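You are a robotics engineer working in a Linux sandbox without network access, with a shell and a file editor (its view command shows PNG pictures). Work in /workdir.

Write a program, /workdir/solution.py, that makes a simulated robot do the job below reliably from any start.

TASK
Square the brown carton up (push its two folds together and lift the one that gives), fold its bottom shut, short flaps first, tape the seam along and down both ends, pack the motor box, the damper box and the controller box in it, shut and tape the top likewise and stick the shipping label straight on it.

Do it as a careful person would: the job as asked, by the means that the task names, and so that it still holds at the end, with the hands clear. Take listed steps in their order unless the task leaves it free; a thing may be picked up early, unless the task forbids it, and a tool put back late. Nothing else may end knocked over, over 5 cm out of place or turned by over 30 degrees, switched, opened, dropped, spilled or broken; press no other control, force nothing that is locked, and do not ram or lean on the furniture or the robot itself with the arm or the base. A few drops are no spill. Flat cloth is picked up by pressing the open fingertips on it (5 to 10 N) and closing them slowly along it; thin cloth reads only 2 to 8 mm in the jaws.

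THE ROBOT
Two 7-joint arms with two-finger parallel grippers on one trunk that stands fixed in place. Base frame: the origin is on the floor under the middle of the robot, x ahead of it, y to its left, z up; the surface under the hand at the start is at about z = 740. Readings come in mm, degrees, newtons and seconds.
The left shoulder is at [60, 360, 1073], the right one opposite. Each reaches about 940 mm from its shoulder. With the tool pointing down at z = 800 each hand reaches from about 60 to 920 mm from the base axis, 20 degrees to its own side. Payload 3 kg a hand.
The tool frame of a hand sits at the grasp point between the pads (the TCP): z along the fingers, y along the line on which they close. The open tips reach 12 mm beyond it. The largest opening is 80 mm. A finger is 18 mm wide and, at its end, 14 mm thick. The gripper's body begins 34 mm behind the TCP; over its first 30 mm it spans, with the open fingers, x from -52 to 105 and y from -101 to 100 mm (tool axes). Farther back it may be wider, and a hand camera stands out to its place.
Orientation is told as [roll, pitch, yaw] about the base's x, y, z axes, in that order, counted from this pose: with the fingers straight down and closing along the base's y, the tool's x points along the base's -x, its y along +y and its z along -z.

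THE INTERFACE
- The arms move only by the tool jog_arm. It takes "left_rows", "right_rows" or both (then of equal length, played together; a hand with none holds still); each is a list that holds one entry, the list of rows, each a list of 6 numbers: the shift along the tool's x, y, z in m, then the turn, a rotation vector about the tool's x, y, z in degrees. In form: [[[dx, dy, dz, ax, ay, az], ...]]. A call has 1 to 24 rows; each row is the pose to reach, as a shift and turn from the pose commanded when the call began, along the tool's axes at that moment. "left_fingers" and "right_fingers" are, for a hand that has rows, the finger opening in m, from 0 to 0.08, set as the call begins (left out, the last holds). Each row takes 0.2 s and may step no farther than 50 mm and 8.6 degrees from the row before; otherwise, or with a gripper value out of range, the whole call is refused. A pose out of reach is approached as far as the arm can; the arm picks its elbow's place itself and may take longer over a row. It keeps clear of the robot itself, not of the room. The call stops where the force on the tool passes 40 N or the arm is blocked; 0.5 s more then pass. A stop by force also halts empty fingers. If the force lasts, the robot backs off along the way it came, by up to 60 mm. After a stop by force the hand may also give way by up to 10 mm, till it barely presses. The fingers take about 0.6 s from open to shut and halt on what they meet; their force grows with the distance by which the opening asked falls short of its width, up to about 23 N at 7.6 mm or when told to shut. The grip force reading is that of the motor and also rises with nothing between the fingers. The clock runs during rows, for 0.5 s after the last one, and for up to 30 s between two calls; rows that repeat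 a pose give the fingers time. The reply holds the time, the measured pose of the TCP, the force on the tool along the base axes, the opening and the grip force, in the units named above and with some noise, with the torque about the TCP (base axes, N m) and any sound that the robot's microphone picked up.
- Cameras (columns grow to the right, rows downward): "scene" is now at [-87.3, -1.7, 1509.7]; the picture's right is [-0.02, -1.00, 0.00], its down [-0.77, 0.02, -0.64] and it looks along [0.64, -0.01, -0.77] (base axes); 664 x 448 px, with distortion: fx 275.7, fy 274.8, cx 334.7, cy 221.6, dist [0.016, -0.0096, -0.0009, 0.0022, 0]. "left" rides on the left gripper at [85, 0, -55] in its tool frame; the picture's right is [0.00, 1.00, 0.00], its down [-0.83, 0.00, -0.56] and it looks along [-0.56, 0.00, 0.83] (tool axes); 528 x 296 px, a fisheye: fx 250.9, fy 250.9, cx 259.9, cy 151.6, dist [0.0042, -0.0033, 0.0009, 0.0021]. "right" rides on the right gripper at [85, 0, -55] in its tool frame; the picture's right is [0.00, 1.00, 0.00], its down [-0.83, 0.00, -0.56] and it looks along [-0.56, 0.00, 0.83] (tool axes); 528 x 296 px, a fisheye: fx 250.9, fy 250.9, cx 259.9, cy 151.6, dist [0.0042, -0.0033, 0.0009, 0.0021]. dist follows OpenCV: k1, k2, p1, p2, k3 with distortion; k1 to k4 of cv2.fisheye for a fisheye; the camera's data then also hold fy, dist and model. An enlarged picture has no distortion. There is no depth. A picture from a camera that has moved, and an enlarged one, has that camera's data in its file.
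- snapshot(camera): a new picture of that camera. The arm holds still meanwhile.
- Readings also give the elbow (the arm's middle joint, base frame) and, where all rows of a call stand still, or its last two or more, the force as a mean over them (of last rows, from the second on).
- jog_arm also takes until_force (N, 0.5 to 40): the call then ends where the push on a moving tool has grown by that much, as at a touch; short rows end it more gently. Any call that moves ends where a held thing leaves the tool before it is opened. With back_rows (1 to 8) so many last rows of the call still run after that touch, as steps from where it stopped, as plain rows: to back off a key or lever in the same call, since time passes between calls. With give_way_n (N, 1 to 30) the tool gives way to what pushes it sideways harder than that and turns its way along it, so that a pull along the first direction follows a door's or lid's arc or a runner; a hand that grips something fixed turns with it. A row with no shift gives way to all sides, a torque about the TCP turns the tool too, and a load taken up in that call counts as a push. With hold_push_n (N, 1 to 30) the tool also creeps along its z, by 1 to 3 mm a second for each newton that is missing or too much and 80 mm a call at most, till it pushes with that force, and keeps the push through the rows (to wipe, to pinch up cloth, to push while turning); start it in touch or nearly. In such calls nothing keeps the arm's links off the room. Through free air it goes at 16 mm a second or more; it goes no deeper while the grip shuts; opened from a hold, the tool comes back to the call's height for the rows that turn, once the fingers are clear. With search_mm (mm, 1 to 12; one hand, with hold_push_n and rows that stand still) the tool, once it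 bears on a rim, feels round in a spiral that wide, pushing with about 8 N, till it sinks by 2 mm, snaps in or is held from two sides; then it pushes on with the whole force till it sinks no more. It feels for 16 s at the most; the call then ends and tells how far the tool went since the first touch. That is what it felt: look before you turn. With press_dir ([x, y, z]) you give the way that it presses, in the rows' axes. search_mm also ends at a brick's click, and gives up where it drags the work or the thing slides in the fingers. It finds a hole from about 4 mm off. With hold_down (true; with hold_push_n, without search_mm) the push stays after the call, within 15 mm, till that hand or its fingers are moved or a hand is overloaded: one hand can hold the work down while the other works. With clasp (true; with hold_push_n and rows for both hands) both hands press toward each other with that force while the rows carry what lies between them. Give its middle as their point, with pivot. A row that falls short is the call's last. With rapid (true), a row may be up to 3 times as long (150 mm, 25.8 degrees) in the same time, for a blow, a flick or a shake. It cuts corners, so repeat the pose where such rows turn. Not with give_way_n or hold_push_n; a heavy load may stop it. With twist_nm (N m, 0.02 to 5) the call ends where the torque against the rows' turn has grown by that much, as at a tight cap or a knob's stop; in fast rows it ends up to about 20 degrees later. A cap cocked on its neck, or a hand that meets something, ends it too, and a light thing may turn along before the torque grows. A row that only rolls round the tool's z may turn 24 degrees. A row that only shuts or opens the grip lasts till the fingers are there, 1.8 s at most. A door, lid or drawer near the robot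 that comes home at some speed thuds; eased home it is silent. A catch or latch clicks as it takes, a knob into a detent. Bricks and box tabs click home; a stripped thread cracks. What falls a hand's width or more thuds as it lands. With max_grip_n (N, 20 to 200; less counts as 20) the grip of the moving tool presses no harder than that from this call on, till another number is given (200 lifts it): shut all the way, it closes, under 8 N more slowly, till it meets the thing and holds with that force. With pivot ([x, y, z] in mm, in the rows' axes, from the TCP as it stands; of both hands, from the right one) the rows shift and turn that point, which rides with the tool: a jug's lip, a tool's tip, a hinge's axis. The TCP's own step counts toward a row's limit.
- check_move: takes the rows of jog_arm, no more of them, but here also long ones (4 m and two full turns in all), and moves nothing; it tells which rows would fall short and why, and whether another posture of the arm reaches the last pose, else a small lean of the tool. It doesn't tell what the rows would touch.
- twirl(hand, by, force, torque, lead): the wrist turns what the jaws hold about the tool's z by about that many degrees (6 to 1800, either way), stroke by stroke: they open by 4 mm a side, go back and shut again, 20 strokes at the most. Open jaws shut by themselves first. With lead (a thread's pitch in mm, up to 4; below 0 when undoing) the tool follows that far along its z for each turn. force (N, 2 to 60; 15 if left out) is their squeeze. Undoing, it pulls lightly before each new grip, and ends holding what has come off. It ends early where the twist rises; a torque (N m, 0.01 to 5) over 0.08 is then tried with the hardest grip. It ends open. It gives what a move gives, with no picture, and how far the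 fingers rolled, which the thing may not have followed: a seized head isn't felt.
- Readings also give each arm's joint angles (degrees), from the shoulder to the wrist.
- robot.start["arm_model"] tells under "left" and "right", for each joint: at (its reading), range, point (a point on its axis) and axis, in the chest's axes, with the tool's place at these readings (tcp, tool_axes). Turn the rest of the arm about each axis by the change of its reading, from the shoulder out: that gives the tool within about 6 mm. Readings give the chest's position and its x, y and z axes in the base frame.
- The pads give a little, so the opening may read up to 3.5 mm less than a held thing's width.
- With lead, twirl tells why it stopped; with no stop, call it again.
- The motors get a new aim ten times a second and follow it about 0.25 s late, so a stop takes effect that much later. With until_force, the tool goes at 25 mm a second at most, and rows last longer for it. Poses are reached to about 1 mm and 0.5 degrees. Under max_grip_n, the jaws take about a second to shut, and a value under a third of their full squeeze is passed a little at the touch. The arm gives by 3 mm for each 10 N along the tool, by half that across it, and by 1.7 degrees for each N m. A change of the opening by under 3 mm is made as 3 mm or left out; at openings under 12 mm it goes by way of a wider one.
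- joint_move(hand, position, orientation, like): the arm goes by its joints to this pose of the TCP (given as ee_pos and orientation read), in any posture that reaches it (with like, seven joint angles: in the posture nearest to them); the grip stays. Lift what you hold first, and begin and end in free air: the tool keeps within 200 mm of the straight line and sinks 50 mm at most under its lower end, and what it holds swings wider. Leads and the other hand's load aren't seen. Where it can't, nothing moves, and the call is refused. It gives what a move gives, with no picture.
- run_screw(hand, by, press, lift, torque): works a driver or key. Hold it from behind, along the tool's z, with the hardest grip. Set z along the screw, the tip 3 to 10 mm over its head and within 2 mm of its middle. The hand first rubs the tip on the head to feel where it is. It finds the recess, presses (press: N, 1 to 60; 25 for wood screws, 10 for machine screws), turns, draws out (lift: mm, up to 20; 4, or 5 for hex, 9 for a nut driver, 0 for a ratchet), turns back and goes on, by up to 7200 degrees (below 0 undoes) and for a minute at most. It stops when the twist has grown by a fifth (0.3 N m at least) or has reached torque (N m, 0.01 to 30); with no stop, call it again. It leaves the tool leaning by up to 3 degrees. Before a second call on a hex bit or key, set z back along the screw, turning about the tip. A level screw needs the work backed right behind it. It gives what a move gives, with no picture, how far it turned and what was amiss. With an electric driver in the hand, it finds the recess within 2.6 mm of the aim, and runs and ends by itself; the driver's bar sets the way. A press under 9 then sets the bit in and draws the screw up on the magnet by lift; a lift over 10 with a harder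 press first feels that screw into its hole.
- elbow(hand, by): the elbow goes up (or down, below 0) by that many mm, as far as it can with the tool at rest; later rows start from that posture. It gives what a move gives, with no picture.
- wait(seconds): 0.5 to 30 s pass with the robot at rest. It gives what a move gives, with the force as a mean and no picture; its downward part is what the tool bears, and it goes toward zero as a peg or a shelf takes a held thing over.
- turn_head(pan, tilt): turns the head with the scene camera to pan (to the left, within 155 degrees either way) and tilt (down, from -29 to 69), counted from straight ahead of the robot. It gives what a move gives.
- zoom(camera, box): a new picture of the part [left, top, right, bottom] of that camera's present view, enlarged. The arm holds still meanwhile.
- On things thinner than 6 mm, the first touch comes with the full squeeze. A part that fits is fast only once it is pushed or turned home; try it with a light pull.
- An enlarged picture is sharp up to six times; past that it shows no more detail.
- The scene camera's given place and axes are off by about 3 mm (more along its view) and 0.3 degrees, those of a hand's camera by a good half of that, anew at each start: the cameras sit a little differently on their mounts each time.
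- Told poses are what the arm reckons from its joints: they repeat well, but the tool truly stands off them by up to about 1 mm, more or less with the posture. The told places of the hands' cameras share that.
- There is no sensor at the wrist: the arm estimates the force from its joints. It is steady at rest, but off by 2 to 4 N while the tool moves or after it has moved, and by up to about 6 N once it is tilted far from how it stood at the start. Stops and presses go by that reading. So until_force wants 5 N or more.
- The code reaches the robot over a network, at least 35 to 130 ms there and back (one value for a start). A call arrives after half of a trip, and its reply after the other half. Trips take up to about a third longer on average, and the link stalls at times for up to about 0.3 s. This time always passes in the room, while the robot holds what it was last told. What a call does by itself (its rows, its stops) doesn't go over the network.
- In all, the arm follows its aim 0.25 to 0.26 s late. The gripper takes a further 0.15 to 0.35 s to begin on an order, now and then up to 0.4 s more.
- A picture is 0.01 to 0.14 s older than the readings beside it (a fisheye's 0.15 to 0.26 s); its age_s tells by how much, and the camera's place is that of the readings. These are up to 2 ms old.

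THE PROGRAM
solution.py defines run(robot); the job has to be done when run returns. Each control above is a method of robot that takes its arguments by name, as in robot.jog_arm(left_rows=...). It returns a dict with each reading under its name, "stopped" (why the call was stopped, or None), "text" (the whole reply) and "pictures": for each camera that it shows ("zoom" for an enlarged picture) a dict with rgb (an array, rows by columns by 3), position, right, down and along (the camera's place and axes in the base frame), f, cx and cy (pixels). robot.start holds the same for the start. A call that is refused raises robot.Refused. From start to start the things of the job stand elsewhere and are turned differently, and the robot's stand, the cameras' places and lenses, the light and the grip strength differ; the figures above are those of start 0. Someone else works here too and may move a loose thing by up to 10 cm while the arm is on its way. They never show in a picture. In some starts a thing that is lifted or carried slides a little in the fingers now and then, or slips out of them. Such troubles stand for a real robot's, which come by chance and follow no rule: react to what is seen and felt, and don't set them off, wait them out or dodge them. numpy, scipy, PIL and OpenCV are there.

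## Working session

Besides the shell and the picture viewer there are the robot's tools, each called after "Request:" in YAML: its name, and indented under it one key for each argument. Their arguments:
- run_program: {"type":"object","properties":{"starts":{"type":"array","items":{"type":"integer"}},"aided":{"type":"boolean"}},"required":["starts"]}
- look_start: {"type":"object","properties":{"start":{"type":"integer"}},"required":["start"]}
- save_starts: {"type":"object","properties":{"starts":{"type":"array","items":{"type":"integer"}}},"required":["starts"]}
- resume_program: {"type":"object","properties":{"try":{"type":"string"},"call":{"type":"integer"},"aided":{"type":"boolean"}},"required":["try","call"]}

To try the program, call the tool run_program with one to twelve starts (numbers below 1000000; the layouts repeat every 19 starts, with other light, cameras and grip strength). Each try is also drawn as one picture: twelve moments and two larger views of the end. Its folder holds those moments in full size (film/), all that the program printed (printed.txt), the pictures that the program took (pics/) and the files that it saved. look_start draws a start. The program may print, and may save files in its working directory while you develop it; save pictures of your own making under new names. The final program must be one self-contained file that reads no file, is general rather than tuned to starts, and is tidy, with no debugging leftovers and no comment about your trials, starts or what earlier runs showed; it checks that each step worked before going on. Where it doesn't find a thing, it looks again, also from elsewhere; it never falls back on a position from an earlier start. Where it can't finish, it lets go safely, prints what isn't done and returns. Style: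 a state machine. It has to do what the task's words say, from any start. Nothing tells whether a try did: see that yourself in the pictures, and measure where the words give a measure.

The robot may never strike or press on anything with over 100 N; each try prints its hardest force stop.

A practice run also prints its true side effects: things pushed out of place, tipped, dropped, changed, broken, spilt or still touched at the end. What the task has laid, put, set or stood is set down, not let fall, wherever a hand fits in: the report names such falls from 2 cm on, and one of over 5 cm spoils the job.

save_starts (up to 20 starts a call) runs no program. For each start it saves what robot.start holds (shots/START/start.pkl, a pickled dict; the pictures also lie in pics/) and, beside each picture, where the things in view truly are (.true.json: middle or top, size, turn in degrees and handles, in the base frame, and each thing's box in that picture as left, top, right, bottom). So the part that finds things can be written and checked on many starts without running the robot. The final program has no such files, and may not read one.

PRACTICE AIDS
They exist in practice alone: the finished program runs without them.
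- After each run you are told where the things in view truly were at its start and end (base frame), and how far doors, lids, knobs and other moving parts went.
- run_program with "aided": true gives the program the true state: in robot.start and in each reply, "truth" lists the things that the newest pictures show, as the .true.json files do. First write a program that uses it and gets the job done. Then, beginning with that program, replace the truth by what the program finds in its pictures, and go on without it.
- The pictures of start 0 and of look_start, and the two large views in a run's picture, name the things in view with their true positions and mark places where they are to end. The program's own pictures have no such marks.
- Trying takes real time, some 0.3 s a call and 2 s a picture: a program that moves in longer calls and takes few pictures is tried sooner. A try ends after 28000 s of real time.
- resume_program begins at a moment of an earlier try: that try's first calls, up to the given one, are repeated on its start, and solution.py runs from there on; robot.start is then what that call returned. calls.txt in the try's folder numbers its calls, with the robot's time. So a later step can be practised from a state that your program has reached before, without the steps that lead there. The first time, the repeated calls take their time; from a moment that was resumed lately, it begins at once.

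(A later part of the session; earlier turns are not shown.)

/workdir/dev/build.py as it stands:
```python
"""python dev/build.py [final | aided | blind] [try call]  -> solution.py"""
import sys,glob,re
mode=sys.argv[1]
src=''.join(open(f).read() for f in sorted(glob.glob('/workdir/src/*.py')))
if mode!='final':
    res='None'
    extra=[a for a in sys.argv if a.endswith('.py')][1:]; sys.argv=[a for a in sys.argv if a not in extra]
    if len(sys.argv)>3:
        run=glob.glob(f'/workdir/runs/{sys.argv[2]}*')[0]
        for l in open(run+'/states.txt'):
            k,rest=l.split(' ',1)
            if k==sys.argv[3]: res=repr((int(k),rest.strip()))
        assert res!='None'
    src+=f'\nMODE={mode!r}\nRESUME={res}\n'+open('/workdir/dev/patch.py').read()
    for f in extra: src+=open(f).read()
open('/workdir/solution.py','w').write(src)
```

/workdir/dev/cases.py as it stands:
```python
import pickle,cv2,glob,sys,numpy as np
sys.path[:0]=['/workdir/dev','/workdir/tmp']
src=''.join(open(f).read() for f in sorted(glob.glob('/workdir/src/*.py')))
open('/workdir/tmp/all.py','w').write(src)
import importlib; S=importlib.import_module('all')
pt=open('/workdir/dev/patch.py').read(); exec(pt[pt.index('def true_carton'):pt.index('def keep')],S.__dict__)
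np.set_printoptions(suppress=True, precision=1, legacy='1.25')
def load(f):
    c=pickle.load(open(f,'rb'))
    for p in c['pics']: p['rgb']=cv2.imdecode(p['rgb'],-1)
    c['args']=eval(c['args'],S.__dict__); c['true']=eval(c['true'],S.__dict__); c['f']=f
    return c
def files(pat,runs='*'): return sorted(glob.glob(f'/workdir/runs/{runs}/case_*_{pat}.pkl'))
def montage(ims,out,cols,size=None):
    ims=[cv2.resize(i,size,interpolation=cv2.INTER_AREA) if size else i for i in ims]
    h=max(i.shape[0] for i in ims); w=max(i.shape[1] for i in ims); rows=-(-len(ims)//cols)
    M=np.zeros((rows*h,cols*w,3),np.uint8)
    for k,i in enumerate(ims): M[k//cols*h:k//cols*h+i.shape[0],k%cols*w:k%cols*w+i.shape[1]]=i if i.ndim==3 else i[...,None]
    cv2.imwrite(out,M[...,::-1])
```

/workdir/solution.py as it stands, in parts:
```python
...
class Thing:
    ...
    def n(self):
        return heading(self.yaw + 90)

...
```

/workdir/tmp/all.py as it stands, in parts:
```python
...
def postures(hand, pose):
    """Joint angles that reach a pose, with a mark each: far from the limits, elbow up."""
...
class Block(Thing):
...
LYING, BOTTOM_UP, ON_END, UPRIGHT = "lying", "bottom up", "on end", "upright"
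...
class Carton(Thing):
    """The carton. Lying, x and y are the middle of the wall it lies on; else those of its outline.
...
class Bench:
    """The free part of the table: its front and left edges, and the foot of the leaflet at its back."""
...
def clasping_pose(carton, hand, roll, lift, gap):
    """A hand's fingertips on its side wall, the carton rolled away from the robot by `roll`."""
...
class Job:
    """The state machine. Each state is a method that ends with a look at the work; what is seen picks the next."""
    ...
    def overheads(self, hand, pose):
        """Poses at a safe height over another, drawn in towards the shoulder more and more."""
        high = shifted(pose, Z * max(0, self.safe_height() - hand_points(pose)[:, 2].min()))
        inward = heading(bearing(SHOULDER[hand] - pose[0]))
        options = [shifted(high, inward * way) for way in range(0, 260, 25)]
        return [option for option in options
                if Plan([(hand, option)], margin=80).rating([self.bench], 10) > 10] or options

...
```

```bash
cd /workdir; sed -n 136,262p src/f_plans.py; ls dev tmp/*.py | tr '\n' ' '; ls shots | tr '\n' ' '
```

```text
def taking_plan(hand, box, hold):
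    poses = [shifted(box_grip(box, *hold), lift * Z) for lift in (0, 45, 90)]
    return Plan([(hand, pose) for pose in poses], opening=jaw_opening(box), margin=12)


def choose_taking(hand, box, things):
    """A hand's best hold on a box, by its middle if that will do: the box turned to suit, the hold and a rating."""
    options = [(turned, hold) for turned in box.quarter_turns() if turned.width < 72
               for hold in [(0, 0, 10), (0, turned.length / 2 - 14, 7)]
               + [(lean, 14 - turned.length / 2, 7) for lean in (0, 25, 45)]]
    (turned, hold), rating = choose(
        options, lambda option: taking_plan(hand, *option), things,
        lambda option: 0.1 * option[1][0] + 8 * bool(option[1][1]) + 12 * (option[0].width > option[0].length))
    return turned, hold, rating


def carrying_way(hand, box, spot, hold, things):
    """A hand's way with a box from over one place to over another, high enough for what lies between."""
    grip = box_grip(box, *hold)
    for lift in (70, 110, 200, 280):
        start, end = shifted(grip, lift * Z), shifted(box_grip(spot, *hold), lift * Z)
        way = [start] + swinging(hand, start, end, grip)
        hands = [hand_points(between(a, b, share)) for a, b in zip(way, way[1:]) for share in (0, 0.5)]
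        boxes = [box.toward(spot, share).points() + lift * Z for share in np.linspace(0, 1, 13)]
        if clearance(np.vstack(hands + boxes), things) > 10:
            break
    return way


def bump(pose, opening, things):
    """A post at the place where a hand that was stopped most likely met something."""
    x, y, z = min(hand_points(pose, opening), key=lambda point: clearance(point[None], things))
    return Block(x, y, 0, 10, 10, z - TABLE + 10)


def jaw_opening(box):
    return min(80, box.width + 22)


def packing_grip(name, box, carton, things):
    """The right hand's best hold on a box that is to be packed: the box turned to suit, and a rating."""
    def plan(turned):
        pose = box_grip(turned, *BERTHS[name].hold)
        poses = [pose, shifted(pose, 95 * Z)] + packing_way(name, turned, carton)[:4]
        return Plan([("right", pose) for pose in poses], opening=jaw_opening(box), margin=12)

    return choose(box.lengthwise(), plan, things + [carton])


def raking_plan(hand, hold, start, goal):
    poses = [raking_pose(start, *hold, 4, back) for back in (60, 30, 0)]
    poses += [raking_pose(start.toward(goal, share), *hold) for share in (0.5, 1)]
    return Plan([(hand, pose) for pose in poses], opening=0, margin=10)


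def choose_push(start, goal, things):
    """The best hand and hold for pushing a box from one place to another, and a rating."""
    corner = start.width / 2 - 10
    holds = list(product((0, 15, 30, 42), (0, 10, -10, corner, -corner), (0, 22, -22)))
    holds += [(0, 0, twist) for twist in (45, 90, 135, 180, -45, -90, -135)]
    return choose(product(HANDS, holds), lambda option: raking_plan(*option, start, goal), things,
                  lambda option: np.abs(option[1]) @ (0.1, 0.4, 0) + 6 * bool(option[1][2]))


def choose_raking(box, room, bench, things, least):
    """A short push that frees a box for the jaws or gets it out of some room, or None.

    A push is told by the hand, its hold and the box before and after.
    """
    def merit(place):
        taking = max(choose_taking(hand, place, things)[2] for hand in HANDS)
        return min(28, taking) + np.clip(place.distance(room), 0, 16) / 2

    gap, present = min(0, clearance(box.points(), things)), merit(box)
    pushes = [(start, start.moved(way * start.e)) for way in range(30, 160, 15) for start in box.quarter_turns()]
    pushes = [(merit(goal), start, goal) for start, goal in pushes if bench.holds(goal) and all(
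        clearance(start.toward(goal, share).points(), things) > gap + 8 * share for share in (0.3, 0.6, 1))]
    for _, start, goal in sorted((push for push in pushes if push[0] > present + 2), key=lambda push: -push[0]):
        option, rating = choose_push(start, goal, things)
        if rating > least:
            return *option, start, goal
    return None


def choose_toppling(box, bench, things):
    """A push that lays a standing box flat, or None."""
    for start in box.quarter_turns():
        flat = start.part(start.length / 2 + start.height / 2, 0, start.height + 20, start.width, start.length)
        if start.length < start.width and bench.holds(flat) and clearance(flat.points(), things) > 5:
            goal = start.moved(45 * start.e)
            option, rating = choose_push(start, goal, things)
            if rating > 16:
                return *option, start, goal
    return None


def choose_aside(carton, box, room, bench, things):
    """The nearest place to which the open carton can be slid so that a hand gets at a box; or None."""
    plans = [taking_plan(hand, *choose_taking(hand, box, things)[:2]) for hand in HANDS]
    raking = choose_raking(box, room, bench, things, 10)
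    if raking:
        plans.append(replace(raking_plan(*raking), shapes=[raking[-1]]))
    plans = [plan for plan in plans if plan.rating(things) > 10]
    shifts = range(-120, 121, 30)
    places = [replace(carton.moved(shift), yaw=yaw) for shift in product(shifts, shifts) for yaw in (-60, -25, 8)]
    for place in sorted(places, key=lambda place: place.offset(carton) + abs(place.yaw - carton.yaw)):
        way = [carton.toward(place, share) for share in (0, 0.33, 0.67, 1)]
        sliding = Plan([("left", pinching_pose(step, back)) for step in way for back in (0, 50)], way[1:], 44, 15)
        if (bench.holds(place.part(0, 0, LONG - 60, SHORT - 60, 0))
                and any(clearance(plan.points(), [place]) > 15 and plan.rating([place], 10) > 10 for plan in plans)
                and sliding.rating(things + [box], 16) > 16):
            return place
    return None


def choose_pinch(label, things):
    def plan(pinch):
        keys = (40, 3), (90, 20), (48, 150)
        return Plan([("right", peeling_pose(label, pinch, *key)) for key in keys], opening=36, margin=15)

    options = [Pinch(pitch, *way) for pitch in (45, 52, 60) for way in ((1, 0), (-1, 0), (-1, 30))]
    pinch, rating = choose(options, plan, things, lambda pinch: 0.8 * (pinch.pitch - 45) + 0.5 * pinch.slew)
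    if rating < -10:
        raise Trouble("the hand cannot get at the label")
    return pinch
tmp/all.py tmp/col.py tmp/dab.py tmp/e1.py tmp/e2.py tmp/e3.py tmp/f2.py tmp/fa.py tmp/far.py tmp/fb.py tmp/fc.py tmp/fd.py tmp/grid.py tmp/gui.py tmp/gui2.py tmp/hem.py tmp/k1.py tmp/k2.py tmp/lab.py tmp/lab2.py tmp/labfp.py tmp/labfp2.py tmp/last.py tmp/lay.py tmp/lay2.py tmp/lays.py tmp/maps.py tmp/mm.py tmp/mont.py tmp/ortho.py tmp/pic.py tmp/q.py tmp/q1.py tmp/q2.py tmp/q3.py tmp/q4.py tmp/r138.py tmp/r161.py tmp/r161b.py tmp/r184.py tmp/r189.py tmp/r197.py tmp/rlab.py tmp/rlab2.py tmp/site.py tmp/sites.py tmp/sites2.py tmp/sites3.py tmp/sites4.py tmp/t1.py tmp/t2.py tmp/tilt.py tmp/top.py tmp/tv.py tmp/v1.py tmp/v2.py tmp/v3.py tmp/v4.py tmp/why.py tmp/x1.py tmp/x_184.py tmp/x_197.py tmp/x_more.py tmp/x_s0.py tmp/x_s1.py tmp/x_sq.py  dev: build.py cases.py dry.py dry2.py dryall.sh ed.py final_098.py final_103.py final_112.py final_113.py final_114.py final_126.py final_128.py ik.py kin.py lib0.py log.py mc.py mcshow.py parkmap.py patch.py peek.py proof.py sheet.py sites.py slides.py src_098 src_103 src_126 src_128 sweeps.py t.py tp.py v_scene.py where.py x_aside.py x_collect.py x_drag.py x_free.py x_gun.py x_held.py x_hold.py x_lab.py x_labwatch.py x_sf.py x_sq.py x_stand.py x_tape.py x_tape2.py x_tape3.py x_tape4.py x_tape5.py 0 1 10 11 12 13 14 15 16 17 18 2 3 4 5 6 7 8 9 
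```

```bash
cd /workdir; wc dev/dry.py dev/dry2.py dev/mc.py dev/mcshow.py; ls -la dev/dry*.py dev/mc*.py tmp/mc* 2>/dev/null | head -20; cat dev/mc.py | cut -c1-260; cat dev/dry2.py | cut -c1-240
```

```text
   48   214  3234 dev/dry.py
   96   484  6892 dev/dry2.py
   78   301  5532 dev/mc.py
   23    84  1556 dev/mcshow.py
  245  1083 17214 total
-rw-r--r-- 1 agent agent 3234 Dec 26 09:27 dev/dry.py
-rw-r--r-- 1 agent agent 6892 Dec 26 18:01 dev/dry2.py
-rw-r--r-- 1 agent agent 5532 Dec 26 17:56 dev/mc.py
-rw-r--r-- 1 agent agent 1556 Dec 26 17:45 dev/mcshow.py
-rw-r--r-- 1 agent agent 5403 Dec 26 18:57 tmp/mc0.txt
-rw-r--r-- 1 agent agent 3563 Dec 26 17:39 tmp/mc1.txt
-rw-r--r-- 1 agent agent  382 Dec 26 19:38 tmp/mcA.txt
-rw-r--r-- 1 agent agent 1664 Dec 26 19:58 tmp/mcB.txt
"""Monte Carlo of the box logistics:  python dev/mc.py seed reps [layouts]"""
import warnings; warnings.simplefilter('ignore')
import sys,time,pickle,os; sys.path.insert(0,'/workdir/dev')
import cases; S=cases.S; from all import *
seed,reps=int(sys.argv[1]),int(sys.argv[2]); LAY=eval(open('/workdir/tmp/layouts.txt').read(),S.__dict__)
class Nop:
    def __getattr__(s,n): return lambda *a,**k:None
def mixed(rng):
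    while True:
        pick=lambda:LAY[rng.integers(19)]
        f,l=pick()['bench'].front,pick()['bench'].left
        def take(get,s=12,a=4):
            D=pick(); b=D['bench']; t=get(D).moved(np.array([f-b.front,l-b.left])+rng.normal(0,s,2)); return replace(t,yaw=t.yaw+rng.normal(0,a))
        bench=Bench(f,l,take(lambda D:D['bench'].leaflet,6,1))
        for _ in range(60):
            carton=take(lambda D:D['carton']); things={k:take(lambda D:D['things'][k],8,3) for k in (GUN,LABEL)}
            pts=lambda t:np.vstack([k.points() for k in t.blocks()])
            if clearance(carton.points(),[bench,*things.values()])<25 or carton.points()[:,0].min()<f-45: continue
            if any(clearance(pts(t),[bench.leaflet.part(100,0,200,420,54)])<20 for t in things.values()): continue
            for k in BOX_SIZES:
                for _ in range(80):
                    t=replace(take(lambda D:D['things'][k],20),yaw=rng.uniform(-180,180))
                    if bench.holds(t) and clearance(t.points()[::2],[bench,carton,*things.values()])>18: things[k]=t; break
            if len(things)==5: return dict(bench=bench,carton=carton,things=things)
def sim(n,seed,saved=None):
    rng=np.random.default_rng([n,seed]); D=LAY[n] if n<19 else mixed(np.random.default_rng(n)); log=[]
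    jit=lambda t:replace(t.moved(rng.normal(0,2.5,2)),yaw=t.yaw+rng.normal(0,1.5))
    job=Job.__new__(Job); b=D['bench']
    job.__dict__.update(arms=Nop(),bench=replace(b,front=b.front+rng.normal(0,2),left=b.left+rng.normal(0,3)),carton=jit(D['carton']),outcome=None,things={k:jit(t) for k,t in D['things'].items()},bumps=[],views=[],tries=0,jammed=False,gun_away=False,done=set()
    job.gun_home=job.things[GUN]
    def fail(what): log.append('FAIL '+what); pickle.dump({k:v for k,v in job.__dict__.items() if not callable(v) and k!='arms'},open(f'/workdir/tmp/mc_{n}_{seed}.pkl','wb')); return log
    try:
      if saved: job.__dict__.update(saved); seed=0
      if not saved or 'taping_site' not in saved: job.squaring_site,job.folding_site,job.taping_site=choose_sites(job.carton,job.bench,job.obstacles(*BOX_SIZES))
    except Trouble: return fail('sites')
    def slide(site):
        way=[job.carton.toward(site,s) for s in(.25,.5,.75,1)]; c=clearance(np.vstack([w.points() for w in way]+[hand_points(pinching_pose(w),20) for w in way]),job.obstacles())
        job.carton=way[-1]; log.append('slide'+('' if c>3 else f'(HIT {c:.0f})'))
    job.turn_carton=slide
    hit=[rng.integers(0,6) if seed%4 else -1]
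    def disturb(name):
        hit[0]-=1
        if hit[0]!=-1: return
        for _ in range(50):
            t=job.things[name].moved(heading(rng.uniform(0,360))*rng.uniform(50,100)); t=replace(t,yaw=t.yaw+rng.uniform(-25,25))
            if job.bench.holds(t) and clearance(t.points(),job.obstacles(name)+[job.carton])>8: job.things[name]=t; log.append('!'+name[0]); raise Moved('moved')
    def carry(name,hand,box,hold,spot): disturb(name); job.things[name]=jit(spot).toward(spot,.5); log.append('c'+name[0]+hand[0])
    def nudge(name,room,least):
        r=choose_raking(job.things[name],room,job.bench,job.obstacles(name)+[job.carton],least)
        if r: disturb(name); job.things[name]=jit(replace(job.things[name],x=r[3].x,y=r[3].y)); log.append('n'+name[0])
        return bool(r)
    packed=set()
    def put_in(name,box): disturb(name); packed.add(name); log.append('P'+name[0])
    job.carry,job.nudge,job.put_in,job.look_at_carton=carry,nudge,put_in,lambda:None
    S.see_packed=lambda nm,*a:nm in packed
    visits=Counter()
    while job.loose_boxes():
        st=job.next_state().__name__; c=job.carton; visits[st,len(job.done)]+=1; job.tries=visits[st,len(job.done)]
        if job.tries>TRIES: return fail(st)
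        if st in('clear_table','pack'):
            try: getattr(job,st)()
            except Moved: pass
            except Trouble:
                log.append('HEM')
                if st=='clear_table' or job.tries>4: visits[st,len(job.done)]=99
            continue
        if st=='tape': job.done.add('tape the bottom')
        if st=='turn_for_short_flaps': slide(job.folding_site); continue
        job.carton={'slide_carton':lambda:job.squaring_site,'square':lambda:replace(c,shear=87),'stand_carton':lambda:job.folding_site,'fold_short_flaps':lambda:replace(c,near=86,far=86),
          'turn_for_long_flaps':lambda:c.toward(job.taping_site,1),'fold_long_flaps':lambda:replace(c,left=50,right=50),'tape':lambda:replace(c,left=90,right=90),'roll_over':lambda:rolled_site(job.taping_site,UPRIGHT),'spread_flaps':lambda:replace(c,left=-40,r
        if st in('square','stand_carton','roll_over','slide_carton'): log.append(st[:2].upper())
    return log
if __name__=='__main__' and sys.argv[-1].endswith('pkl'):
  for f in sys.argv[3:]: t=time.time(); print(f,' '.join(sim(0,0,pickle.load(open(f,'rb')))),f'{time.time()-t:.0f}s',flush=True)
elif __name__=='__main__':
  for r in range(reps):
    for n in [int(a) for a in sys.argv[3:]] or range(19):
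        t=time.time(); L=sim(n,seed+r); print(n,seed+r,' '.join(L),f'{time.time()-t:.0f}s',flush=True)
"""dry run of src with a fake robot:  python dev/dry2.py starts..."""
import warnings; warnings.simplefilter('ignore')
import sys,glob,pickle,time,traceback,numpy as np
sys.path[:0]=['/workdir/dev','/workdir/tmp']
import ik,lays
src=''.join(open(f).read() for f in sorted(glob.glob('/workdir/src/*.py')))
open('/workdir/tmp/all.py','w').write(src)
import importlib; S=importlib.import_module('all')
pt=open('/workdir/dev/patch.py').read(); exec(pt[pt.index('def true_carton'):pt.index('def keep')],S.__dict__)
Rot=S.Rotation
np.set_printoptions(suppress=True, precision=1, legacy='1.25')
V='-v' in sys.argv
class Fake:
    class Refused(Exception): pass
    def __init__(s,start):
        s.start=pickle.load(open(f'/workdir/shots/{start}/start.pkl','rb')); s.n=0; s.rows=0; s.q={}; s.job=None; s.said=set()
        s.P={h:(np.array(s.start[h+'_ee_pos']),Rot.from_euler('xyz',s.start[h+'_orientation'],degrees=True).as_matrix()@S.FINGERS_DOWN) for h in S.HANDS}; s.w={'left':80,'right':80}
    def rd(s):
        r={'clock':0,'stopped':None,'text':'clock\nheard: rip, snap','truth':[],'pictures':s.start['pictures']}
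        fr={f.f_code.co_name:f for f,_ in traceback.walk_stack(None)}; F=[0,0,0]
        if 'break_folds' in fr: F=list(14*s.job.carton.e)
        for h,(p,R) in s.P.items():
            r.update({h+'_ee_pos':list(p),h+'_orientation':list(Rot.from_matrix(R@S.FINGERS_DOWN).as_euler('xyz',degrees=True)),h+'_wrist_force':F,h+'_grip_width':s.w[h]})
        return r
    def where(s):
        fr=[f for f in traceback.extract_stack() if f.name in S.Job.__dict__]; return ' '.join(f'{f.name}:{f.lineno}' for f in (fr[:1]+fr[1:][-1:]))
    def say(s,t):
        if (s.where(),t[:8]) not in s.said: print('   ',s.where(),t); s.said.add((s.where(),t[:8]))
    def jog_arm(s,**k):
        s.n+=1; QS={}
        for h in S.HANDS:
            if h+'_rows' not in k: QS[h]=[ik.best(h,*s.P[h])[1]]*24; continue
            p,R=s.P[h]; ms=[]; cl=[]
            if h+'_fingers' in k:
                s.w[h]=k[h+'_fingers']*1000
                if s.w[h]==0:
                    fr={f.f_code.co_name:f for f,_ in traceback.walk_stack(None)}
                    s.w[h]=fr['take_box'].f_locals['box'].width if 'take_box' in fr else 3 if 'pinch' in fr else 22 if 'take_gun' in fr else 0
            rows=k[h+'_rows'][0]; s.rows+=len(rows)
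            for i,r in enumerate(rows):
                q=p+R@np.array(r[:3])*1000; Q=R@Rot.from_rotvec(np.radians(r[3:])).as_matrix()
                if i%2==0 or i==len(rows)-1:
                    ms.append(ik.best(h,q,Q)); pts=S.hand_points((q,Q),s.w[h])
                    cl.append(min((S.clearance(pts,[t]),n) for n,t in list(s.job.things.items())+[('bench',s.job.bench)]) if s.job.bench else (99,''))
            QS[h]=[m[1] for m in ms]; s.P[h]=(q,Q); i=int(np.argmin([m[0] for m in ms]))
            if ms[i][0]<8: s.say(f'{h} margin {ms[i][0]:.0f} row {i+1}/{len(ms)} {ms[i][1]} sw {ms[i][2]}')
            w=s.where()
            if min(cl)[0]<6 and not any(x in w for x in('take_box','carry','release_box','park','pack','put_in','lay_gun','nudge','label','reach_for')) and not(('tape' in w or 'gun' in w) and min(cl)[1]==S.GUN and h=='right'): s.say(f'{h} c
        G=[(ik.gap(a,c),i) for i,(a,c) in enumerate(zip(QS['left'],QS['right'])) if a and c]
        if G and min(G)[0][0]<20 and min(G)[0][1] not in('H1H2','BT'): s.say(f'gap {min(G)}')
        return s.rd()
    def joint_move(s,hand,position,orientation,like=None):
        s.n+=1; s.P[hand]=(np.array(position),Rot.from_euler('xyz',orientation,degrees=True).as_matrix()@S.FINGERS_DOWN)
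        Q={h:ik.best(h,*s.P[h]) for h in S.HANDS}
        if Q[hand][0]<8: s.say(f'{hand} JM margin {Q[hand]} {s.P[hand][0]}')
        elif all(q[1] for q in Q.values()):
            g=ik.gap(Q['left'][1],Q['right'][1])
            if g[0]<40 and g[1]!='BT': s.say(f'JM gap {g} '+str([s.P[h][0].round() for h in S.HANDS]))
        return s.rd()
    def elbow(s,**k): s.n+=1; s.packed=True; return s.rd()
    def wait(s,**k): s.n+=1; return s.rd()
    def zoom(s,**k): s.n+=1; return {'pictures':{'zoom':s.start['pictures']['scene']}}
import json,os
def truth(n):
    T=lays.T(n)
    f=f'/workdir/tmp/truth{n%19}.json'
    if os.path.exists(f):
        for k,t in json.load(open(f)).items(): T.setdefault(k,t)
    for t in T.values(): t['n']=0
    return T
LAY=eval(open('/workdir/tmp/layouts.txt').read(),S.__dict__); from all import *
m=open('/workdir/dev/mc.py').read(); exec(m[m.index('def mixed'):m.index('def sim')])
if __name__=='__main__':
  for n in [int(a) for a in sys.argv[1:] if a[0]!='-']:
    D=LAY[n] if n<19 else mixed(np.random.default_rng(n)); print('== start',n,'front',round(D['bench'].front),'left',round(D['bench'].left),'leaf',round(D['bench'].leaflet.x),'gun',S.brief(D['things'][S.GUN]),'lab',S.brief(D['things'][S.LAB
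    R=Fake(n%19); job=S.Job(R); R.job=job; S.Eyes.close_up=lambda *a:None
    S.see_bench=lambda p:D['bench']; S.spot=lambda nm,p,b:job.things.get(nm) or D['things'][nm]; S.see=lambda nm,p,e:e
    S.see_tape=lambda *a:True; S.see_packed=lambda *a:R.packed; S.see_label=lambda v,c:S.stuck_label(c) if nm in('lay_label','rub_label') else None; S.spot_carton=lambda p,b,g:g[0] if g[0].x else D['carton']; S.see_carton=lambda p,e:e[0]
    state=job.survey
    def carry(name,hand,box,hold,spot,f=job.carry): print(f'    {nm} carry {name[:3]} {hand[0]} {hold} {box.x:.0f},{box.y:.0f},{box.yaw:.0f} -> {spot.x:.0f},{spot.y:.0f},{spot.yaw:.0f}'); f(name,hand,box,hold,spot)
    def nudge(name,*a,f=job.nudge): b=job.things[name]; r=f(name,*a); r and print('    nudge',name,(job.things[name].at()-b.at()).round()); return r
    cp=S.__dict__.setdefault('cp0',S.choose_pinch)
    def pin(*a): r=cp(*a); return r
    S.choose_pinch=pin
    job.carry=carry; job.nudge=nudge
    try:
      for i in range(40):
        job.tries=1+sum(1 for _ in ()) if i==0 else (job.tries+1 if state.__name__==nm and len(job.done)==nd else 1); nd=len(job.done)
        R.packed=False; t=time.process_time(); nm=state.__name__; before=dict(job.things); state(); state=job.next_state()
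        if V: print(nm,R.n,R.rows,f'{time.process_time()-t:.1f}s')
        if nm=='survey': print('   ',S.brief(job.carton),'->',*[S.brief(x)[:22] for x in(job.squaring_site,job.folding_site,job.taping_site)],f'{time.process_time()-t:.1f}s', 'ratings',[round(f(x).rating(job.obstacles(*S.BOX_SIZES))) for f,
        if nm=='slide_carton': print('    slide',S.brief(job.carton))
        if time.process_time()-t>15: print('    slow',nm,round(time.process_time()-t))
        if not state or (nm=='square' and '-s' in sys.argv): break
    except (S.Trouble,KeyError) as e: print('   TROUBLE',nm,repr(e))
    print('    calls',R.n,'rows',R.rows)
```

```bash
cd /workdir; export OMP_NUM_THREADS=1 OPENBLAS_NUM_THREADS=1; (timeout 560 python -u dev/dry2.py $(seq 1000 1029) > tmp/d0.txt 2>&1 & sleep 4; timeout 555 python -u dev/dry2.py $(seq 1030 1059) > tmp/d1.txt 2>&1; wait); grep -c "== start" tmp/d0.txt tmp/d1.txt; cat tmp/d0.txt tmp/d1.txt | grep -v " carry \|nudge\|    slide C\|calls" | cut -c1-190 | head -70
```

```text
tmp/d0.txt:1
tmp/d1.txt:1
== start 1000 front 441 left 308 leaf 933 gun G(656.5 -487.4 14.1 0) lab L(735.7 154.5 182.1 75)
    C(570.0 -89.1 -92.9 lying 2 0 0 0 0 False) -> C(541.2 -120 -85 lying C(586.2 -160 -35 botto C(586.2 -160 25 bottom 11.3s ratings [37, 32, 13]
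Traceback (most recent call last):
  File "/workdir/dev/dry2.py", line 89, in <module>
    R.packed=False; t=time.process_time(); nm=state.__name__; before=dict(job.things); state(); state=job.next_state()
                                                                                       ~~~~~^^
  File "/workdir/tmp/all.py", line 1719, in clear_table
    self.park(self.boxes_in(room), room)
    ~~~~~~~~~^^^^^^^^^^^^^^^^^^^^^^^^^^^
  File "/workdir/tmp/all.py", line 1605, in park
    if (any(self.carry_off(name, kept_free, least) for name in boxes)
        ~~~^^^^^^^^^^^^^^^^^^^^^^^^^^^^^^^^^^^^^^^^^^^^^^^^^^^^^^^^^^
  File "/workdir/tmp/all.py", line 1605, in <genexpr>
    if (any(self.carry_off(name, kept_free, least) for name in boxes)
            ~~~~~~~~~~~~~~^^^^^^^^^^^^^^^^^^^^^^^^
  File "/workdir/tmp/all.py", line 1621, in carry_off
    self.carry(name, hand, box, hold, spot)
    ~~~~~~~~~~^^^^^^^^^^^^^^^^^^^^^^^^^^^^^
  File "/workdir/dev/dry2.py", line 80, in carry
  File "/workdir/tmp/all.py", line 1649, in carry
    grip = self.take_box(hand, name, box, hold)
  File "/workdir/tmp/all.py", line 1590, in take_box
    if self.tries < 6 and not see_held(name, self.eyes.close_up(hand, box.at(up=20), 80), box):
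                              ~~~~~~~~^^^^^^^^^^^^^^^^^^^^^^^^^^^^^^^^^^^^^^^^^^^^^^^^^^^^^^^^
  File "/workdir/tmp/all.py", line 1216, in see_held
    fit = Fit(name, [view])
  File "/workdir/tmp/all.py", line 1108, in __init__
    self.clues = [cv2.GaussianBlur(clue, (0, 0), 1.2) for clue in clues or [view.clue(name) for view in views]]
                                                                            ^^^^^^^^^
AttributeError: 'NoneType' object has no attribute 'clue'
== start 1030 front 335 left 316 leaf 808 gun G(603.1 -422.1 8.1 0) lab L(674.5 157.1 216.5 75)
    C(586.0 -44.0 -100.7 lying 2 0 0 0 0 False) -> C(495.1 0 -75 lying 2  C(520.1 -100 -35 botto C(520.1 -100 35 bottom 21.9s ratings [31, 22, 12]
    slow survey 22
Traceback (most recent call last):
  File "/workdir/dev/dry2.py", line 89, in <module>
    R.packed=False; t=time.process_time(); nm=state.__name__; before=dict(job.things); state(); state=job.next_state()
                                                                                       ~~~~~^^
  File "/workdir/tmp/all.py", line 1719, in clear_table
    self.park(self.boxes_in(room), room)
    ~~~~~~~~~^^^^^^^^^^^^^^^^^^^^^^^^^^^
  File "/workdir/tmp/all.py", line 1605, in park
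    if (any(self.carry_off(name, kept_free, least) for name in boxes)
        ~~~^^^^^^^^^^^^^^^^^^^^^^^^^^^^^^^^^^^^^^^^^^^^^^^^^^^^^^^^^^
  File "/workdir/tmp/all.py", line 1605, in <genexpr>
    if (any(self.carry_off(name, kept_free, least) for name in boxes)
            ~~~~~~~~~~~~~~^^^^^^^^^^^^^^^^^^^^^^^^
  File "/workdir/tmp/all.py", line 1621, in carry_off
    self.carry(name, hand, box, hold, spot)
    ~~~~~~~~~~^^^^^^^^^^^^^^^^^^^^^^^^^^^^^
  File "/workdir/dev/dry2.py", line 80, in carry
  File "/workdir/tmp/all.py", line 1649, in carry
    grip = self.take_box(hand, name, box, hold)
  File "/workdir/tmp/all.py", line 1590, in take_box
    if self.tries < 6 and not see_held(name, self.eyes.close_up(hand, box.at(up=20), 80), box):
                              ~~~~~~~~^^^^^^^^^^^^^^^^^^^^^^^^^^^^^^^^^^^^^^^^^^^^^^^^^^^^^^^^
  File "/workdir/tmp/all.py", line 1216, in see_held
    fit = Fit(name, [view])
  File "/workdir/tmp/all.py", line 1108, in __init__
    self.clues = [cv2.GaussianBlur(clue, (0, 0), 1.2) for clue in clues or [view.clue(name) for view in views]]
                                                                            ^^^^^^^^^
AttributeError: 'NoneType' object has no attribute 'clue'
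```

```bash
cd /workdir; sed -i 's/S.see_tape=lambda \*a:True;/S.see_tape=S.see_held=lambda *a:True;/' dev/dry2.py; export OMP_NUM_THREADS=1 OPENBLAS_NUM_THREADS=1; (timeout 560 python -u dev/dry2.py $(seq 1000 1029) > tmp/d0.txt 2>&1 & sleep 4; timeout 555 python -u dev/dry2.py $(seq 1030 1059) > tmp/d1.txt 2>&1; wait); grep -c "== start" tmp/d0.txt tmp/d1.txt; cat tmp/d0.txt tmp/d1.txt | grep -v " carry \|nudge\|    slide C\|calls\|slow" | cut -c1-170 | head -70
```

```text
tmp/d0.txt:19
tmp/d1.txt:18
== start 1000 front 441 left 308 leaf 933 gun G(656.5 -487.4 14.1 0) lab L(735.7 154.5 182.1 75)
    C(570.0 -89.1 -92.9 lying 2 0 0 0 0 False) -> C(541.2 -120 -85 lying C(586.2 -160 -35 botto C(586.2 -160 25 bottom 10.8s ratings [37, 32, 13]
    lay_label:2102 gap ((19, 'AB', 'H1H2'), 4)
== start 1001 front 290 left 204 leaf 751 gun G(548.9 -583.8 -8.6 0) lab L(597.6 97.9 178.5 75)
    C(527.3 -165.3 -105.7 lying 2 0 0 0 0 False) -> C(510.5 -220 -95 lying C(555.5 -220 -35 botto C(555.5 -220 30 bottom 26.1s ratings [25, 33, 19]
    lay_label:2102 gap ((19, 'AB', 'H1H2'), 4)
    lay_label:2103 gap ((18, 'AB', 'H1H2'), 0)
== start 1002 front 427 left 355 leaf 907 gun G(644.8 -429.9 12.2 0) lab L(753.8 190.0 183.2 75)
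    C(717.2 -24.5 -96.8 lying 2 0 0 0 0 False) -> C(547.2 -80 -85 lying  C(572.2 -100 -35 botto C(572.2 -100 30 bottom 12.8s ratings [36, 29, 10]
    tape:1883 use_gun:1911 right margin 6 row 9/9 [11, 60, 2, 35, 67, 105, 79] sw 2
    lay_label:2102 gap ((19, 'AB', 'H1H2'), 4)
== start 1003 front 388 left 159 leaf 839 gun G(666.6 -630.1 3.1 0) lab L(712.6 30.8 186.3 75)
    C(483.7 -250.4 -88.1 lying 2 0 0 0 0 False) -> C(587.7 -260 -95 lying C(592.7 -280 -35 botto C(592.7 -280 20 bottom 15.5s ratings [38, 38, 20]
    square:1768 left clear 5 controller box
== start 1004 front 441 left 312 leaf 905 gun G(663.1 -467.6 -10.5 0) lab L(755.8 118.1 166.5 75)
    C(595.8 -84.6 -92.1 lying 2 0 0 0 0 False) -> C(561.2 -80 -85 lying  C(586.2 -140 -45 botto C(586.2 -140 25 bottom 10.8s ratings [37, 33, 12]
== start 1005 front 485 left 300 leaf 894 gun G(697.8 -492.0 -1.5 0) lab L(788.2 131.6 174.3 75)
    C(657.1 -103.4 -82.1 lying 2 0 0 0 0 False) -> C(605.3 -120 -85 lying C(630.3 -220 -45 botto C(630.3 -220 10 bottom 6.7s ratings [39, 32, 7]
    tape:1883 lay_tape:1991 right margin 7 row 13/13 [-30, -20, 7, 167, 73, 94, -35] sw -2
    tape:1883 lay_tape:1992 right margin 6 row 1/4 [-28, -17, 4, 168, 73, 93, -44] sw -1
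    tape:1883 lay_tape:1993 right margin 7 row 2/13 [-34, -8, 10, 167, 73, 91, -52] sw -1
    lay_label:2106 right margin 6 row 1/5 [15, 65, -1, 36, 4, 114, 96] sw 0
== start 1006 front 385 left 163 leaf 778 gun G(597.0 -613.3 11.4 0) lab L(686.7 16.2 177.3 75)
    C(520.7 -200.0 -85.7 lying 2 0 0 0 0 False) -> C(545.0 -240 -95 lying C(570.0 -260 -35 botto C(570.0 -260 25 bottom 16.8s ratings [30, 38, 19]
== start 1007 front 341 left 300 leaf 806 gun G(553.2 -509.9 20.9 0) lab L(688.9 129.5 180.8 75)
    C(632.7 -80.3 -87.5 lying 2 0 0 0 0 False) -> C(501.0 -60 -75 lying  C(546.0 -160 -35 botto C(546.0 -160 35 bottom 22.0s ratings [34, 34, 20]
== start 1008 front 483 left 159 leaf 964 gun G(751.7 -681.0 6.0 0) lab L(814.3 -0.9 172.5 75)
    C(682.2 -253.8 -70.6 lying 2 0 0 0 0 False) -> C(682.2 -253.8 -70.6 l C(627.6 -280 -35 botto C(627.6 -280 10 bottom 5.6s ratings [29, 31, 12]
== start 1009 front 441 left 300 leaf 905 gun G(671.2 -530.9 0.6 0) lab L(747.2 195.0 207.4 75)
    C(623.5 -116.9 -89.0 lying 2 0 0 0 0 False) -> C(601.2 -100 -85 lying C(586.2 -200 -35 botto C(586.2 -200 25 bottom 11.2s ratings [38, 33, 16]
== start 1010 front 441 left 300 leaf 905 gun G(659.7 -501.8 3.8 0) lab L(751.0 114.8 187.5 75)
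    C(580.6 -105.2 -94.5 lying 2 0 0 0 0 False) -> C(561.2 -140 -85 lying C(586.2 -180 -35 botto C(586.2 -180 25 bottom 11.5s ratings [38, 37, 13]
    lay_label:2103 gap ((18, 'AB', 'H1H2'), 2)
    lay_label:2104 gap ((18, 'AB', 'H1H2'), 0)
== start 1011 front 388 left 164 leaf 742 gun G(624.6 -657.0 1.9 0) lab L(728.8 9.5 199.6 75)
    C(525.2 -184.8 -82.3 lying 2 0 0 0 0 False) -> C(587.7 -260 -95 lying C(552.7 -220 -35 botto C(552.7 -220 30 bottom 16.1s ratings [38, 32, 19]
== start 1012 front 485 left 164 leaf 957 gun G(742.2 -610.1 2.7 0) lab L(830.5 38.9 146.2 75)
    C(607.3 -233.4 -93.1 lying 2 0 0 0 0 False) -> C(607.3 -233.4 -93.1 l C(629.7 -280 -35 botto C(629.7 -280 10 bottom 5.6s ratings [37, 29, 13]
    stand_carton:1807 left margin 7 row 3/3 [43, 63, 3, 36, -5, 66, 10] sw 2
    stand_carton:1808 left margin 7 row 1/3 [43, 63, 3, 37, -5, 65, 10] sw 2
    lay_label:2104 gap ((13, 'AB', 'H1H2'), 0)
== start 1013 front 288 left 212 leaf 672 gun G(545.4 -631.5 0.5 0) lab L(587.2 102.8 202.1 75)
    C(397.7 -194.8 -81.6 lying 2 0 0 0 0 False) -> C(487.7 -180 -85 lying C(492.7 -240 -45 botto C(492.7 -240 35 bottom 28.6s ratings [26, 37, 9]
    tape:1883 lay_tape:1991 right clear 5 bench
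    tape:1883 lay_tape:1993 right clear 2 bench
    roll_over:2013 approach:1447 left JM margin (-21.534560178182318, [-19, 62, 84, 144, -7, -55, 32], 61) [ 388.5 -139.9 1110.3]
    roll_over:2014 left margin -23 row 1/4 [-18, 71, 81, 144, -10, -56, 25] sw 70
== start 1014 front 427 left 208 leaf 816 gun G(650.2 -589.8 3.8 0) lab L(763.2 48.9 196.9 75)
    C(603.5 -189.7 -92.1 lying 2 0 0 0 0 False) -> C(567.2 -220 -95 lying C(572.2 -200 -45 botto C(572.2 -200 30 bottom 12.3s ratings [35, 32, 22]
== start 1015 front 337 left 163 leaf 810 gun G(549.8 -619.1 -4.8 0) lab L(677.5 5.5 196.9 75)
    C(569.0 -262.2 -82.3 lying 2 0 0 0 0 False) -> C(516.8 -260 -95 lying C(581.8 -260 -35 botto C(581.8 -260 25 bottom 23.7s ratings [27, 38, 20]
    lay_label:2103 gap ((19, 'AB', 'H1H2'), 1)
== start 1016 front 330 left 316 leaf 818 gun G(554.2 -478.1 -8.0 0) lab L(644.2 165.7 180.3 75)
    C(547.2 -115.8 -100.0 lying 2 0 0 0 0 False) -> C(530.3 -100 -95 lying C(555.3 -140 -35 botto C(555.3 -140 35 bottom 24.9s ratings [28, 32, 20]
== start 1017 front 281 left 165 leaf 716 gun G(517.5 -664.7 1.5 0) lab L(614.8 36.4 148.6 75)
    C(528.4 -190.7 -107.3 lying 2 0 0 0 0 False) -> C(521.0 -300 -105 lyin C(526.0 -240 -35 botto C(526.0 -240 30 bottom 29.1s ratings [23, 36, 14]
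    tape:1883 lay_tape:1993 right clear 6 bench
== start 1018 front 391 left 204 leaf 860 gun G(626.4 -572.6 -6.4 0) lab L(669.2 33.8 178.6 75)
    C(682.9 -190.6 -94.2 lying 2 0 0 0 0 False) -> C(490.6 -80 -75 lying  C(575.6 -240 -35 botto C(575.6 -240 25 bottom 18.0s ratings [32, 36, 19]
== start 1030 front 335 left 316 leaf 808 gun G(603.1 -422.1 8.1 0) lab L(674.5 157.1 216.5 75)
    C(586.0 -44.0 -100.7 lying 2 0 0 0 0 False) -> C(495.1 0 -75 lying 2  C(520.1 -100 -35 botto C(520.1 -100 35 bottom 20.1s ratings [31, 22, 12]
== start 1031 front 290 left 154 leaf 777 gun G(511.0 -621.6 23.4 0) lab L(602.6 -61.0 172.6 75)
    C(423.8 -242.5 -94.5 lying 2 0 0 0 0 False) -> C(410.5 -140 -75 lying C(495.5 -280 -35 botto C(495.5 -280 30 bottom 25.3s ratings [18, 39, 7]
    tape:1883 lay_tape:1991 right clear 4 bench
    tape:1883 lay_tape:1992 right clear 4 bench
    tape:1883 lay_tape:1993 right clear 4 bench
    roll_over:2013 approach:1447 left JM margin (-20.146337135095408, [-13, 60, 80, 137, -8, -53, 36], 59) [ 399.9 -171.8 1110.3]
    roll_over:2014 left margin -21 row 1/4 [-13, 71, 80, 137, -9, -54, 25] sw 70
    roll_over:2018 left clear 3 shipping label
== start 1032 front 485 left 259 leaf 935 gun G(733.9 -526.5 -14.1 0) lab L(785.0 114.0 190.7 75)
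```

```bash
cd /workdir; cat tmp/d1.txt | awk '/== start 1032/{f=1} f' | awk '/== start/{s=$3" f"$5" l"$7" leaf"$9} /margin|clear|TROUBLE|Trace|JM/{print s, $0}' | cut -c1-170; grep -n "def clasping_pose" -A14 src/d_poses.py
```

```text
1032 f485 l259 leaf935     clear_table carry mot r (0, 0, 10) 580,60,-161 -> 795,-371,180
1032 f485 l259 leaf935     tape:1883 lay_tape:1991 right margin 8 row 4/4 [-42, -16, 14, 166, 70, 98, -46] sw -4
1032 f485 l259 leaf935     tape:1883 lay_tape:1992 right margin 8 row 1/4 [-44, -15, 16, 166, 70, 98, -46] sw -4
1033 f427 l212 leaf875     clear_table carry mot r (0, 0, 10) 585,10,7 -> 662,137,-90
1033 f427 l212 leaf875     clear_table carry dam r (0, 0, 10) 495,61,-76 -> 797,-163,-45
1034 f427 l306 leaf905     clear_table carry mot r (0, 0, 10) 583,108,-65 -> 632,156,0
1034 f427 l306 leaf905     clear_table carry con r (0, -31.0, 7) 675,51,-11 -> 782,-294,-90
1035 f441 l163 leaf911     clear_table carry mot r (0, 0, 10) 533,11,-138 -> 811,-152,-90
1035 f441 l163 leaf911     clear_table carry dam r (0, 0, 10) 531,90,174 -> 496,103,180
1036 f335 l164 leaf761     clear_table carry mot r (0, 0, 10) 479,-37,-103 -> 720,-526,-135
1036 f335 l164 leaf761     clear_table carry dam r (0, 0, 10) 416,112,-79 -> 450,-571,-45
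1037 f335 l163 leaf742     clear_table carry mot r (0, 0, 10) 453,-69,17 -> 405,-647,45
1037 f335 l163 leaf742     clear_table carry dam r (0, 0, 10) 408,111,-55 -> 525,-662,-90
1038 f485 l163 leaf929     clear_table carry mot r (0, 0, 10) 555,15,32 -> 795,-407,0
1038 f485 l163 leaf929     clear_table carry con r (0, 31.0, 7) 684,-68,165 -> 525,-632,-90
1038 f485 l163 leaf929     stand_carton:1807 left margin 6 row 4/4 [45, 63, -3, 36, 1, 66, 8] sw -3
1038 f485 l163 leaf929     stand_carton:1808 left margin 7 row 1/3 [45, 63, -3, 36, 1, 66, 8] sw -3
1038 f485 l163 leaf929     tape:1883 use_gun:1911 right margin 8 row 11/11 [-11, 59, 9, 38, 62, 102, 79] sw 8
1039 f385 l259 leaf749     clear_table carry con r (0, 0, 10) 562,90,-151 -> 575,139,135
1040 f388 l212 leaf763     clear_table carry mot r (25, -14.0, 7) 476,35,-90 -> 458,-523,180
1040 f388 l212 leaf763     clear_table carry con r (0, -31.0, 7) 578,50,46 -> 458,-643,180
1041 f391 l165 leaf862     clear_table carry mot r (0, 0, 10) 451,-53,169 -> 431,-615,180
1042 f485 l163 leaf899     clear_table carry mot r (0, 0, 10) 691,-78,27 -> 555,73,0
1042 f485 l163 leaf899     clear_table carry con r (0, 31.0, 7) 556,-43,-151 -> 555,-587,-135
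1042 f485 l163 leaf899     stand_carton:1807 left margin 7 row 4/4 [43, 63, 3, 36, -5, 66, 10] sw 2
1042 f485 l163 leaf899     stand_carton:1808 left margin 7 row 1/3 [43, 63, 3, 37, -5, 65, 10] sw 2
1043 f330 l159 leaf792     clear_table carry mot r (25, -14.0, 7) 396,-40,-153 -> 625,114,135
1043 f330 l159 leaf792     clear_table carry dam r (0, 0, 10) 422,67,-20 -> 490,114,-90
1043 f330 l159 leaf792     clear_table carry con r (0, -31.0, 7) 584,-4,-69 -> 730,-441,0
1045 f441 l259 leaf929     clear_table carry mot r (0, 0, 10) 562,41,13 -> 511,79,0
1045 f441 l259 leaf929     clear_table:1719 push_box:1686 left clear -24 controller box
1045 f441 l259 leaf929     clear_table carry con r (45, -31.0, 7) 636,61,112 -> 541,-476,-90
1046 f342 l300 leaf811     clear_table carry mot r (0, 0, 10) 413,40,50 -> 502,-420,135
114:def clasping_pose(carton, hand, roll, lift, gap):
115-    """A hand's fingertips on its side wall, the carton rolled away from the robot by `roll`."""
116-    length, height = carton.outline
117-    along, up = (-3, 25) if carton.stance == ON_END else (-30, 40)
118-    out, rolling = SIDE[hand] * carton.n, turn(carton.n, roll)
119-    middle = carton.at(up=(height * cos(roll) + length * sin(roll)) / 2 + lift)
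120-    point = middle + rolling @ (along * carton.e + up * Z) + out * (SHORT / 2 + CARD + gap)
121-    camera = rolling @ -carton.e
122-    slant = roll / 8 - (max(0, carton.yaw - 20) if hand == "left" else 0)
123-    return touching(point, turn(np.cross(out, camera), slant) @ frame(-out, camera), out)
124-
125-
126-def box_grip(box, lean=0, along=0, dip=10):
127-    return box.at(along, 0, box.base + box.height - dip), pitched(box.e, -lean)
128-
```

```bash
cd /workdir; cat > tmp/ov.py <<'E'
import sys,warnings,pickle; sys.path.insert(0,'/workdir/dev'); warnings.simplefilter('ignore')
from cases import *
from all import *
m=pickle.load(open('shots/0/start.pkl','rb'))['arm_model']['left']
print([j['range'] for j in (m['joints'] if isinstance(m,dict) else m)])
job=Job.__new__(Job); job.outcome=None; job.bench=Bench(290,160,Block(990,-200,0,0,420,265))
for yaw in (20,30,35):
  print('yaw',yaw)
  for y in range(-280,-39,40):
    row=[]
    for x in range(450,611,20):
        job.carton=c=Carton(x,y,yaw,BOTTOM_UP,90,90,90,90,90)
        p=clasping_pose(c,'left',0,0,50); ov=job.overheads('left',p)
        mk=lambda p:max(postures('left',p)[1],default=-100)
        row.append('%4.0f/%3.0f'%(max(mk(o) for o in ov),mk(clasping_pose(c,'left',0,50,40))))
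    print(y,*row)
E
python tmp/ov.py
```

```text
Traceback (most recent call last):
  File "/workdir/tmp/ov.py", line 5, in <module>
    print([j['range'] for j in (m['joints'] if isinstance(m,dict) else m)])
                                ~^^^^^^^^^^
KeyError: 'joints'
```

```bash
cd /workdir; sed -i "s/^print(\[j\['range'\].*/print(m['range'])/" tmp/ov.py; python tmp/ov.py
```

```text
[[-164.0, 164.0], [-99.0, 99.0], [-164.0, 164.0], [6.0, 174.0], [-164.0, 164.0], [-33.0, 179.0], [-209.0, 119.0]]
yaw 20
-280    6/  6    9/  8   11/ 10   13/ 12   15/ 14   17/ 16   19/ 19   21/ 21   24/ 23
-240    9/  9   12/ 12   14/ 14   16/ 16   18/ 18   20/ 20   23/ 22   25/ 24   26/ 26
-200   13/ 14   15/ 16   18/ 18   20/ 20   22/ 22   24/ 24   26/ 26   28/ 28   30/ 30
-160   17/ 18   19/ 20   22/ 22   24/ 24   26/ 26   28/ 28   30/ 30   32/ 32   34/ 34
-120   15/ 16   18/ 19   20/ 22   22/ 25   25/ 28   28/ 31   30/ 34   33/ 36   36/ 38
-80   11/ 12   13/ 15   16/ 18   18/ 21   21/ 24   24/ 27   27/ 31   30/ 34   33/ 37
-40    6/  9    9/ 12   12/ 15   15/ 18   18/ 21   21/ 25   24/ 28   27/ 31   30/ 35
yaw 30
-280    2/  3    5/  5    7/  7   10/  9   12/ 11   14/ 14   16/ 16   18/ 18   20/ 20
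-240    6/  6    8/  8   11/ 11   13/ 13   15/ 15   18/ 17   20/ 19   21/ 21   23/ 23
-200    9/ 10   12/ 12   14/ 14   17/ 17   19/ 19   21/ 21   23/ 23   25/ 25   27/ 27
-160   13/ 15   16/ 17   18/ 19   21/ 21   23/ 23   25/ 25   27/ 27   29/ 29   30/ 31
-120   15/ 15   17/ 18   19/ 20   22/ 23   24/ 26   27/ 29   29/ 31   32/ 33   34/ 35
-80   10/ 11   12/ 13   15/ 16   17/ 19   20/ 22   22/ 26   25/ 29   28/ 32   31/ 35
-40    5/  7    8/ 10   11/ 13   13/ 16   16/ 19   19/ 23   22/ 26   25/ 29   28/ 32
yaw 35
-280    1/  2    3/  4    6/  6    8/  8   11/ 10   13/ 12   15/ 14   17/ 16   19/ 19
-240    3/  5    6/  7    9/  9   12/ 11   14/ 13   16/ 15   18/ 17   20/ 20   22/ 22
-200    7/  9   10/ 11   13/ 13   15/ 15   17/ 17   19/ 19   21/ 21   24/ 23   26/ 25
-160   11/ 13   14/ 15   16/ 17   18/ 19   21/ 21   23/ 23   25/ 25   27/ 27   29/ 29
-120   15/ 15   17/ 17   19/ 20   22/ 23   24/ 26   26/ 28   29/ 30   31/ 32   33/ 33
-80   10/ 10   12/ 13   15/ 16   17/ 19   20/ 22   22/ 25   25/ 28   28/ 31   30/ 34
-40    5/  7    8/  9   10/ 12   13/ 16   16/ 19   18/ 22   21/ 25   24/ 28   27/ 32
```

```bash
cd /workdir; python dev/build.py final; cmp solution.py dev/final_128.py && echo same; sed -n 1,30p solution.py; grep -n "#" solution.py | grep -v -- "-------" | cut -c1-150; python - <<'E'
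import ast,re
s=open('solution.py').read(); t=ast.parse(s)
names=[n.name for n in ast.walk(t) if isinstance(n,(ast.FunctionDef,ast.ClassDef))]+[x.id for n in t.body if isinstance(n,ast.Assign) for g in n.targets for x in ast.walk(g) if isinstance(x,ast.Name)]+[a.asname or a.name for n in t.body if isinstance(n,(ast.Import,ast.ImportFrom)) for a in n.names]
print('unused:',[n for n in set(names) if len(re.findall(r'\b'+n+r'\b',s))<2])
print([l.strip() for l in s.split('\n') if 'print(' in l])
E
```

```text
same
"""Square up, shut, tape, pack and label a carton with two arms.

Lengths are in mm and angles in degrees, in the base frame. A pose is a pair (position, rotation
matrix) of a hand's tool frame.
"""
import re
from collections import Counter
from dataclasses import dataclass, field, replace
from itertools import product

import cv2
import numpy as np
from scipy.ndimage import binary_fill_holes
from scipy.spatial.transform import Rotation

X, Y, Z = np.eye(3)
HANDS = ("left", "right")
SIDE = {"left": 1, "right": -1}
OTHER = {"left": "right", "right": "left"}
TABLE = 740.0


class Trouble(Exception):
    """A step did not go as it should."""


# ---------------------------------------------------------------- geometry

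def sin(angle):
    return np.sin(np.radians(angle))
352:# What stands round the free part of the table, from its front left corner: the next work place,
353:# the outgoing parcel and two spare rolls of tape.
992:# Hue, its tolerance and least strength, counted from the colour of the table.
unused: []
['print(f"{state.__name__}: {trouble}")', 'print("Not done: " + ", ".join(missing) if missing else "All done.")', 'print(f"letting go: {trouble}")', 'print("The label is askew.")']
```

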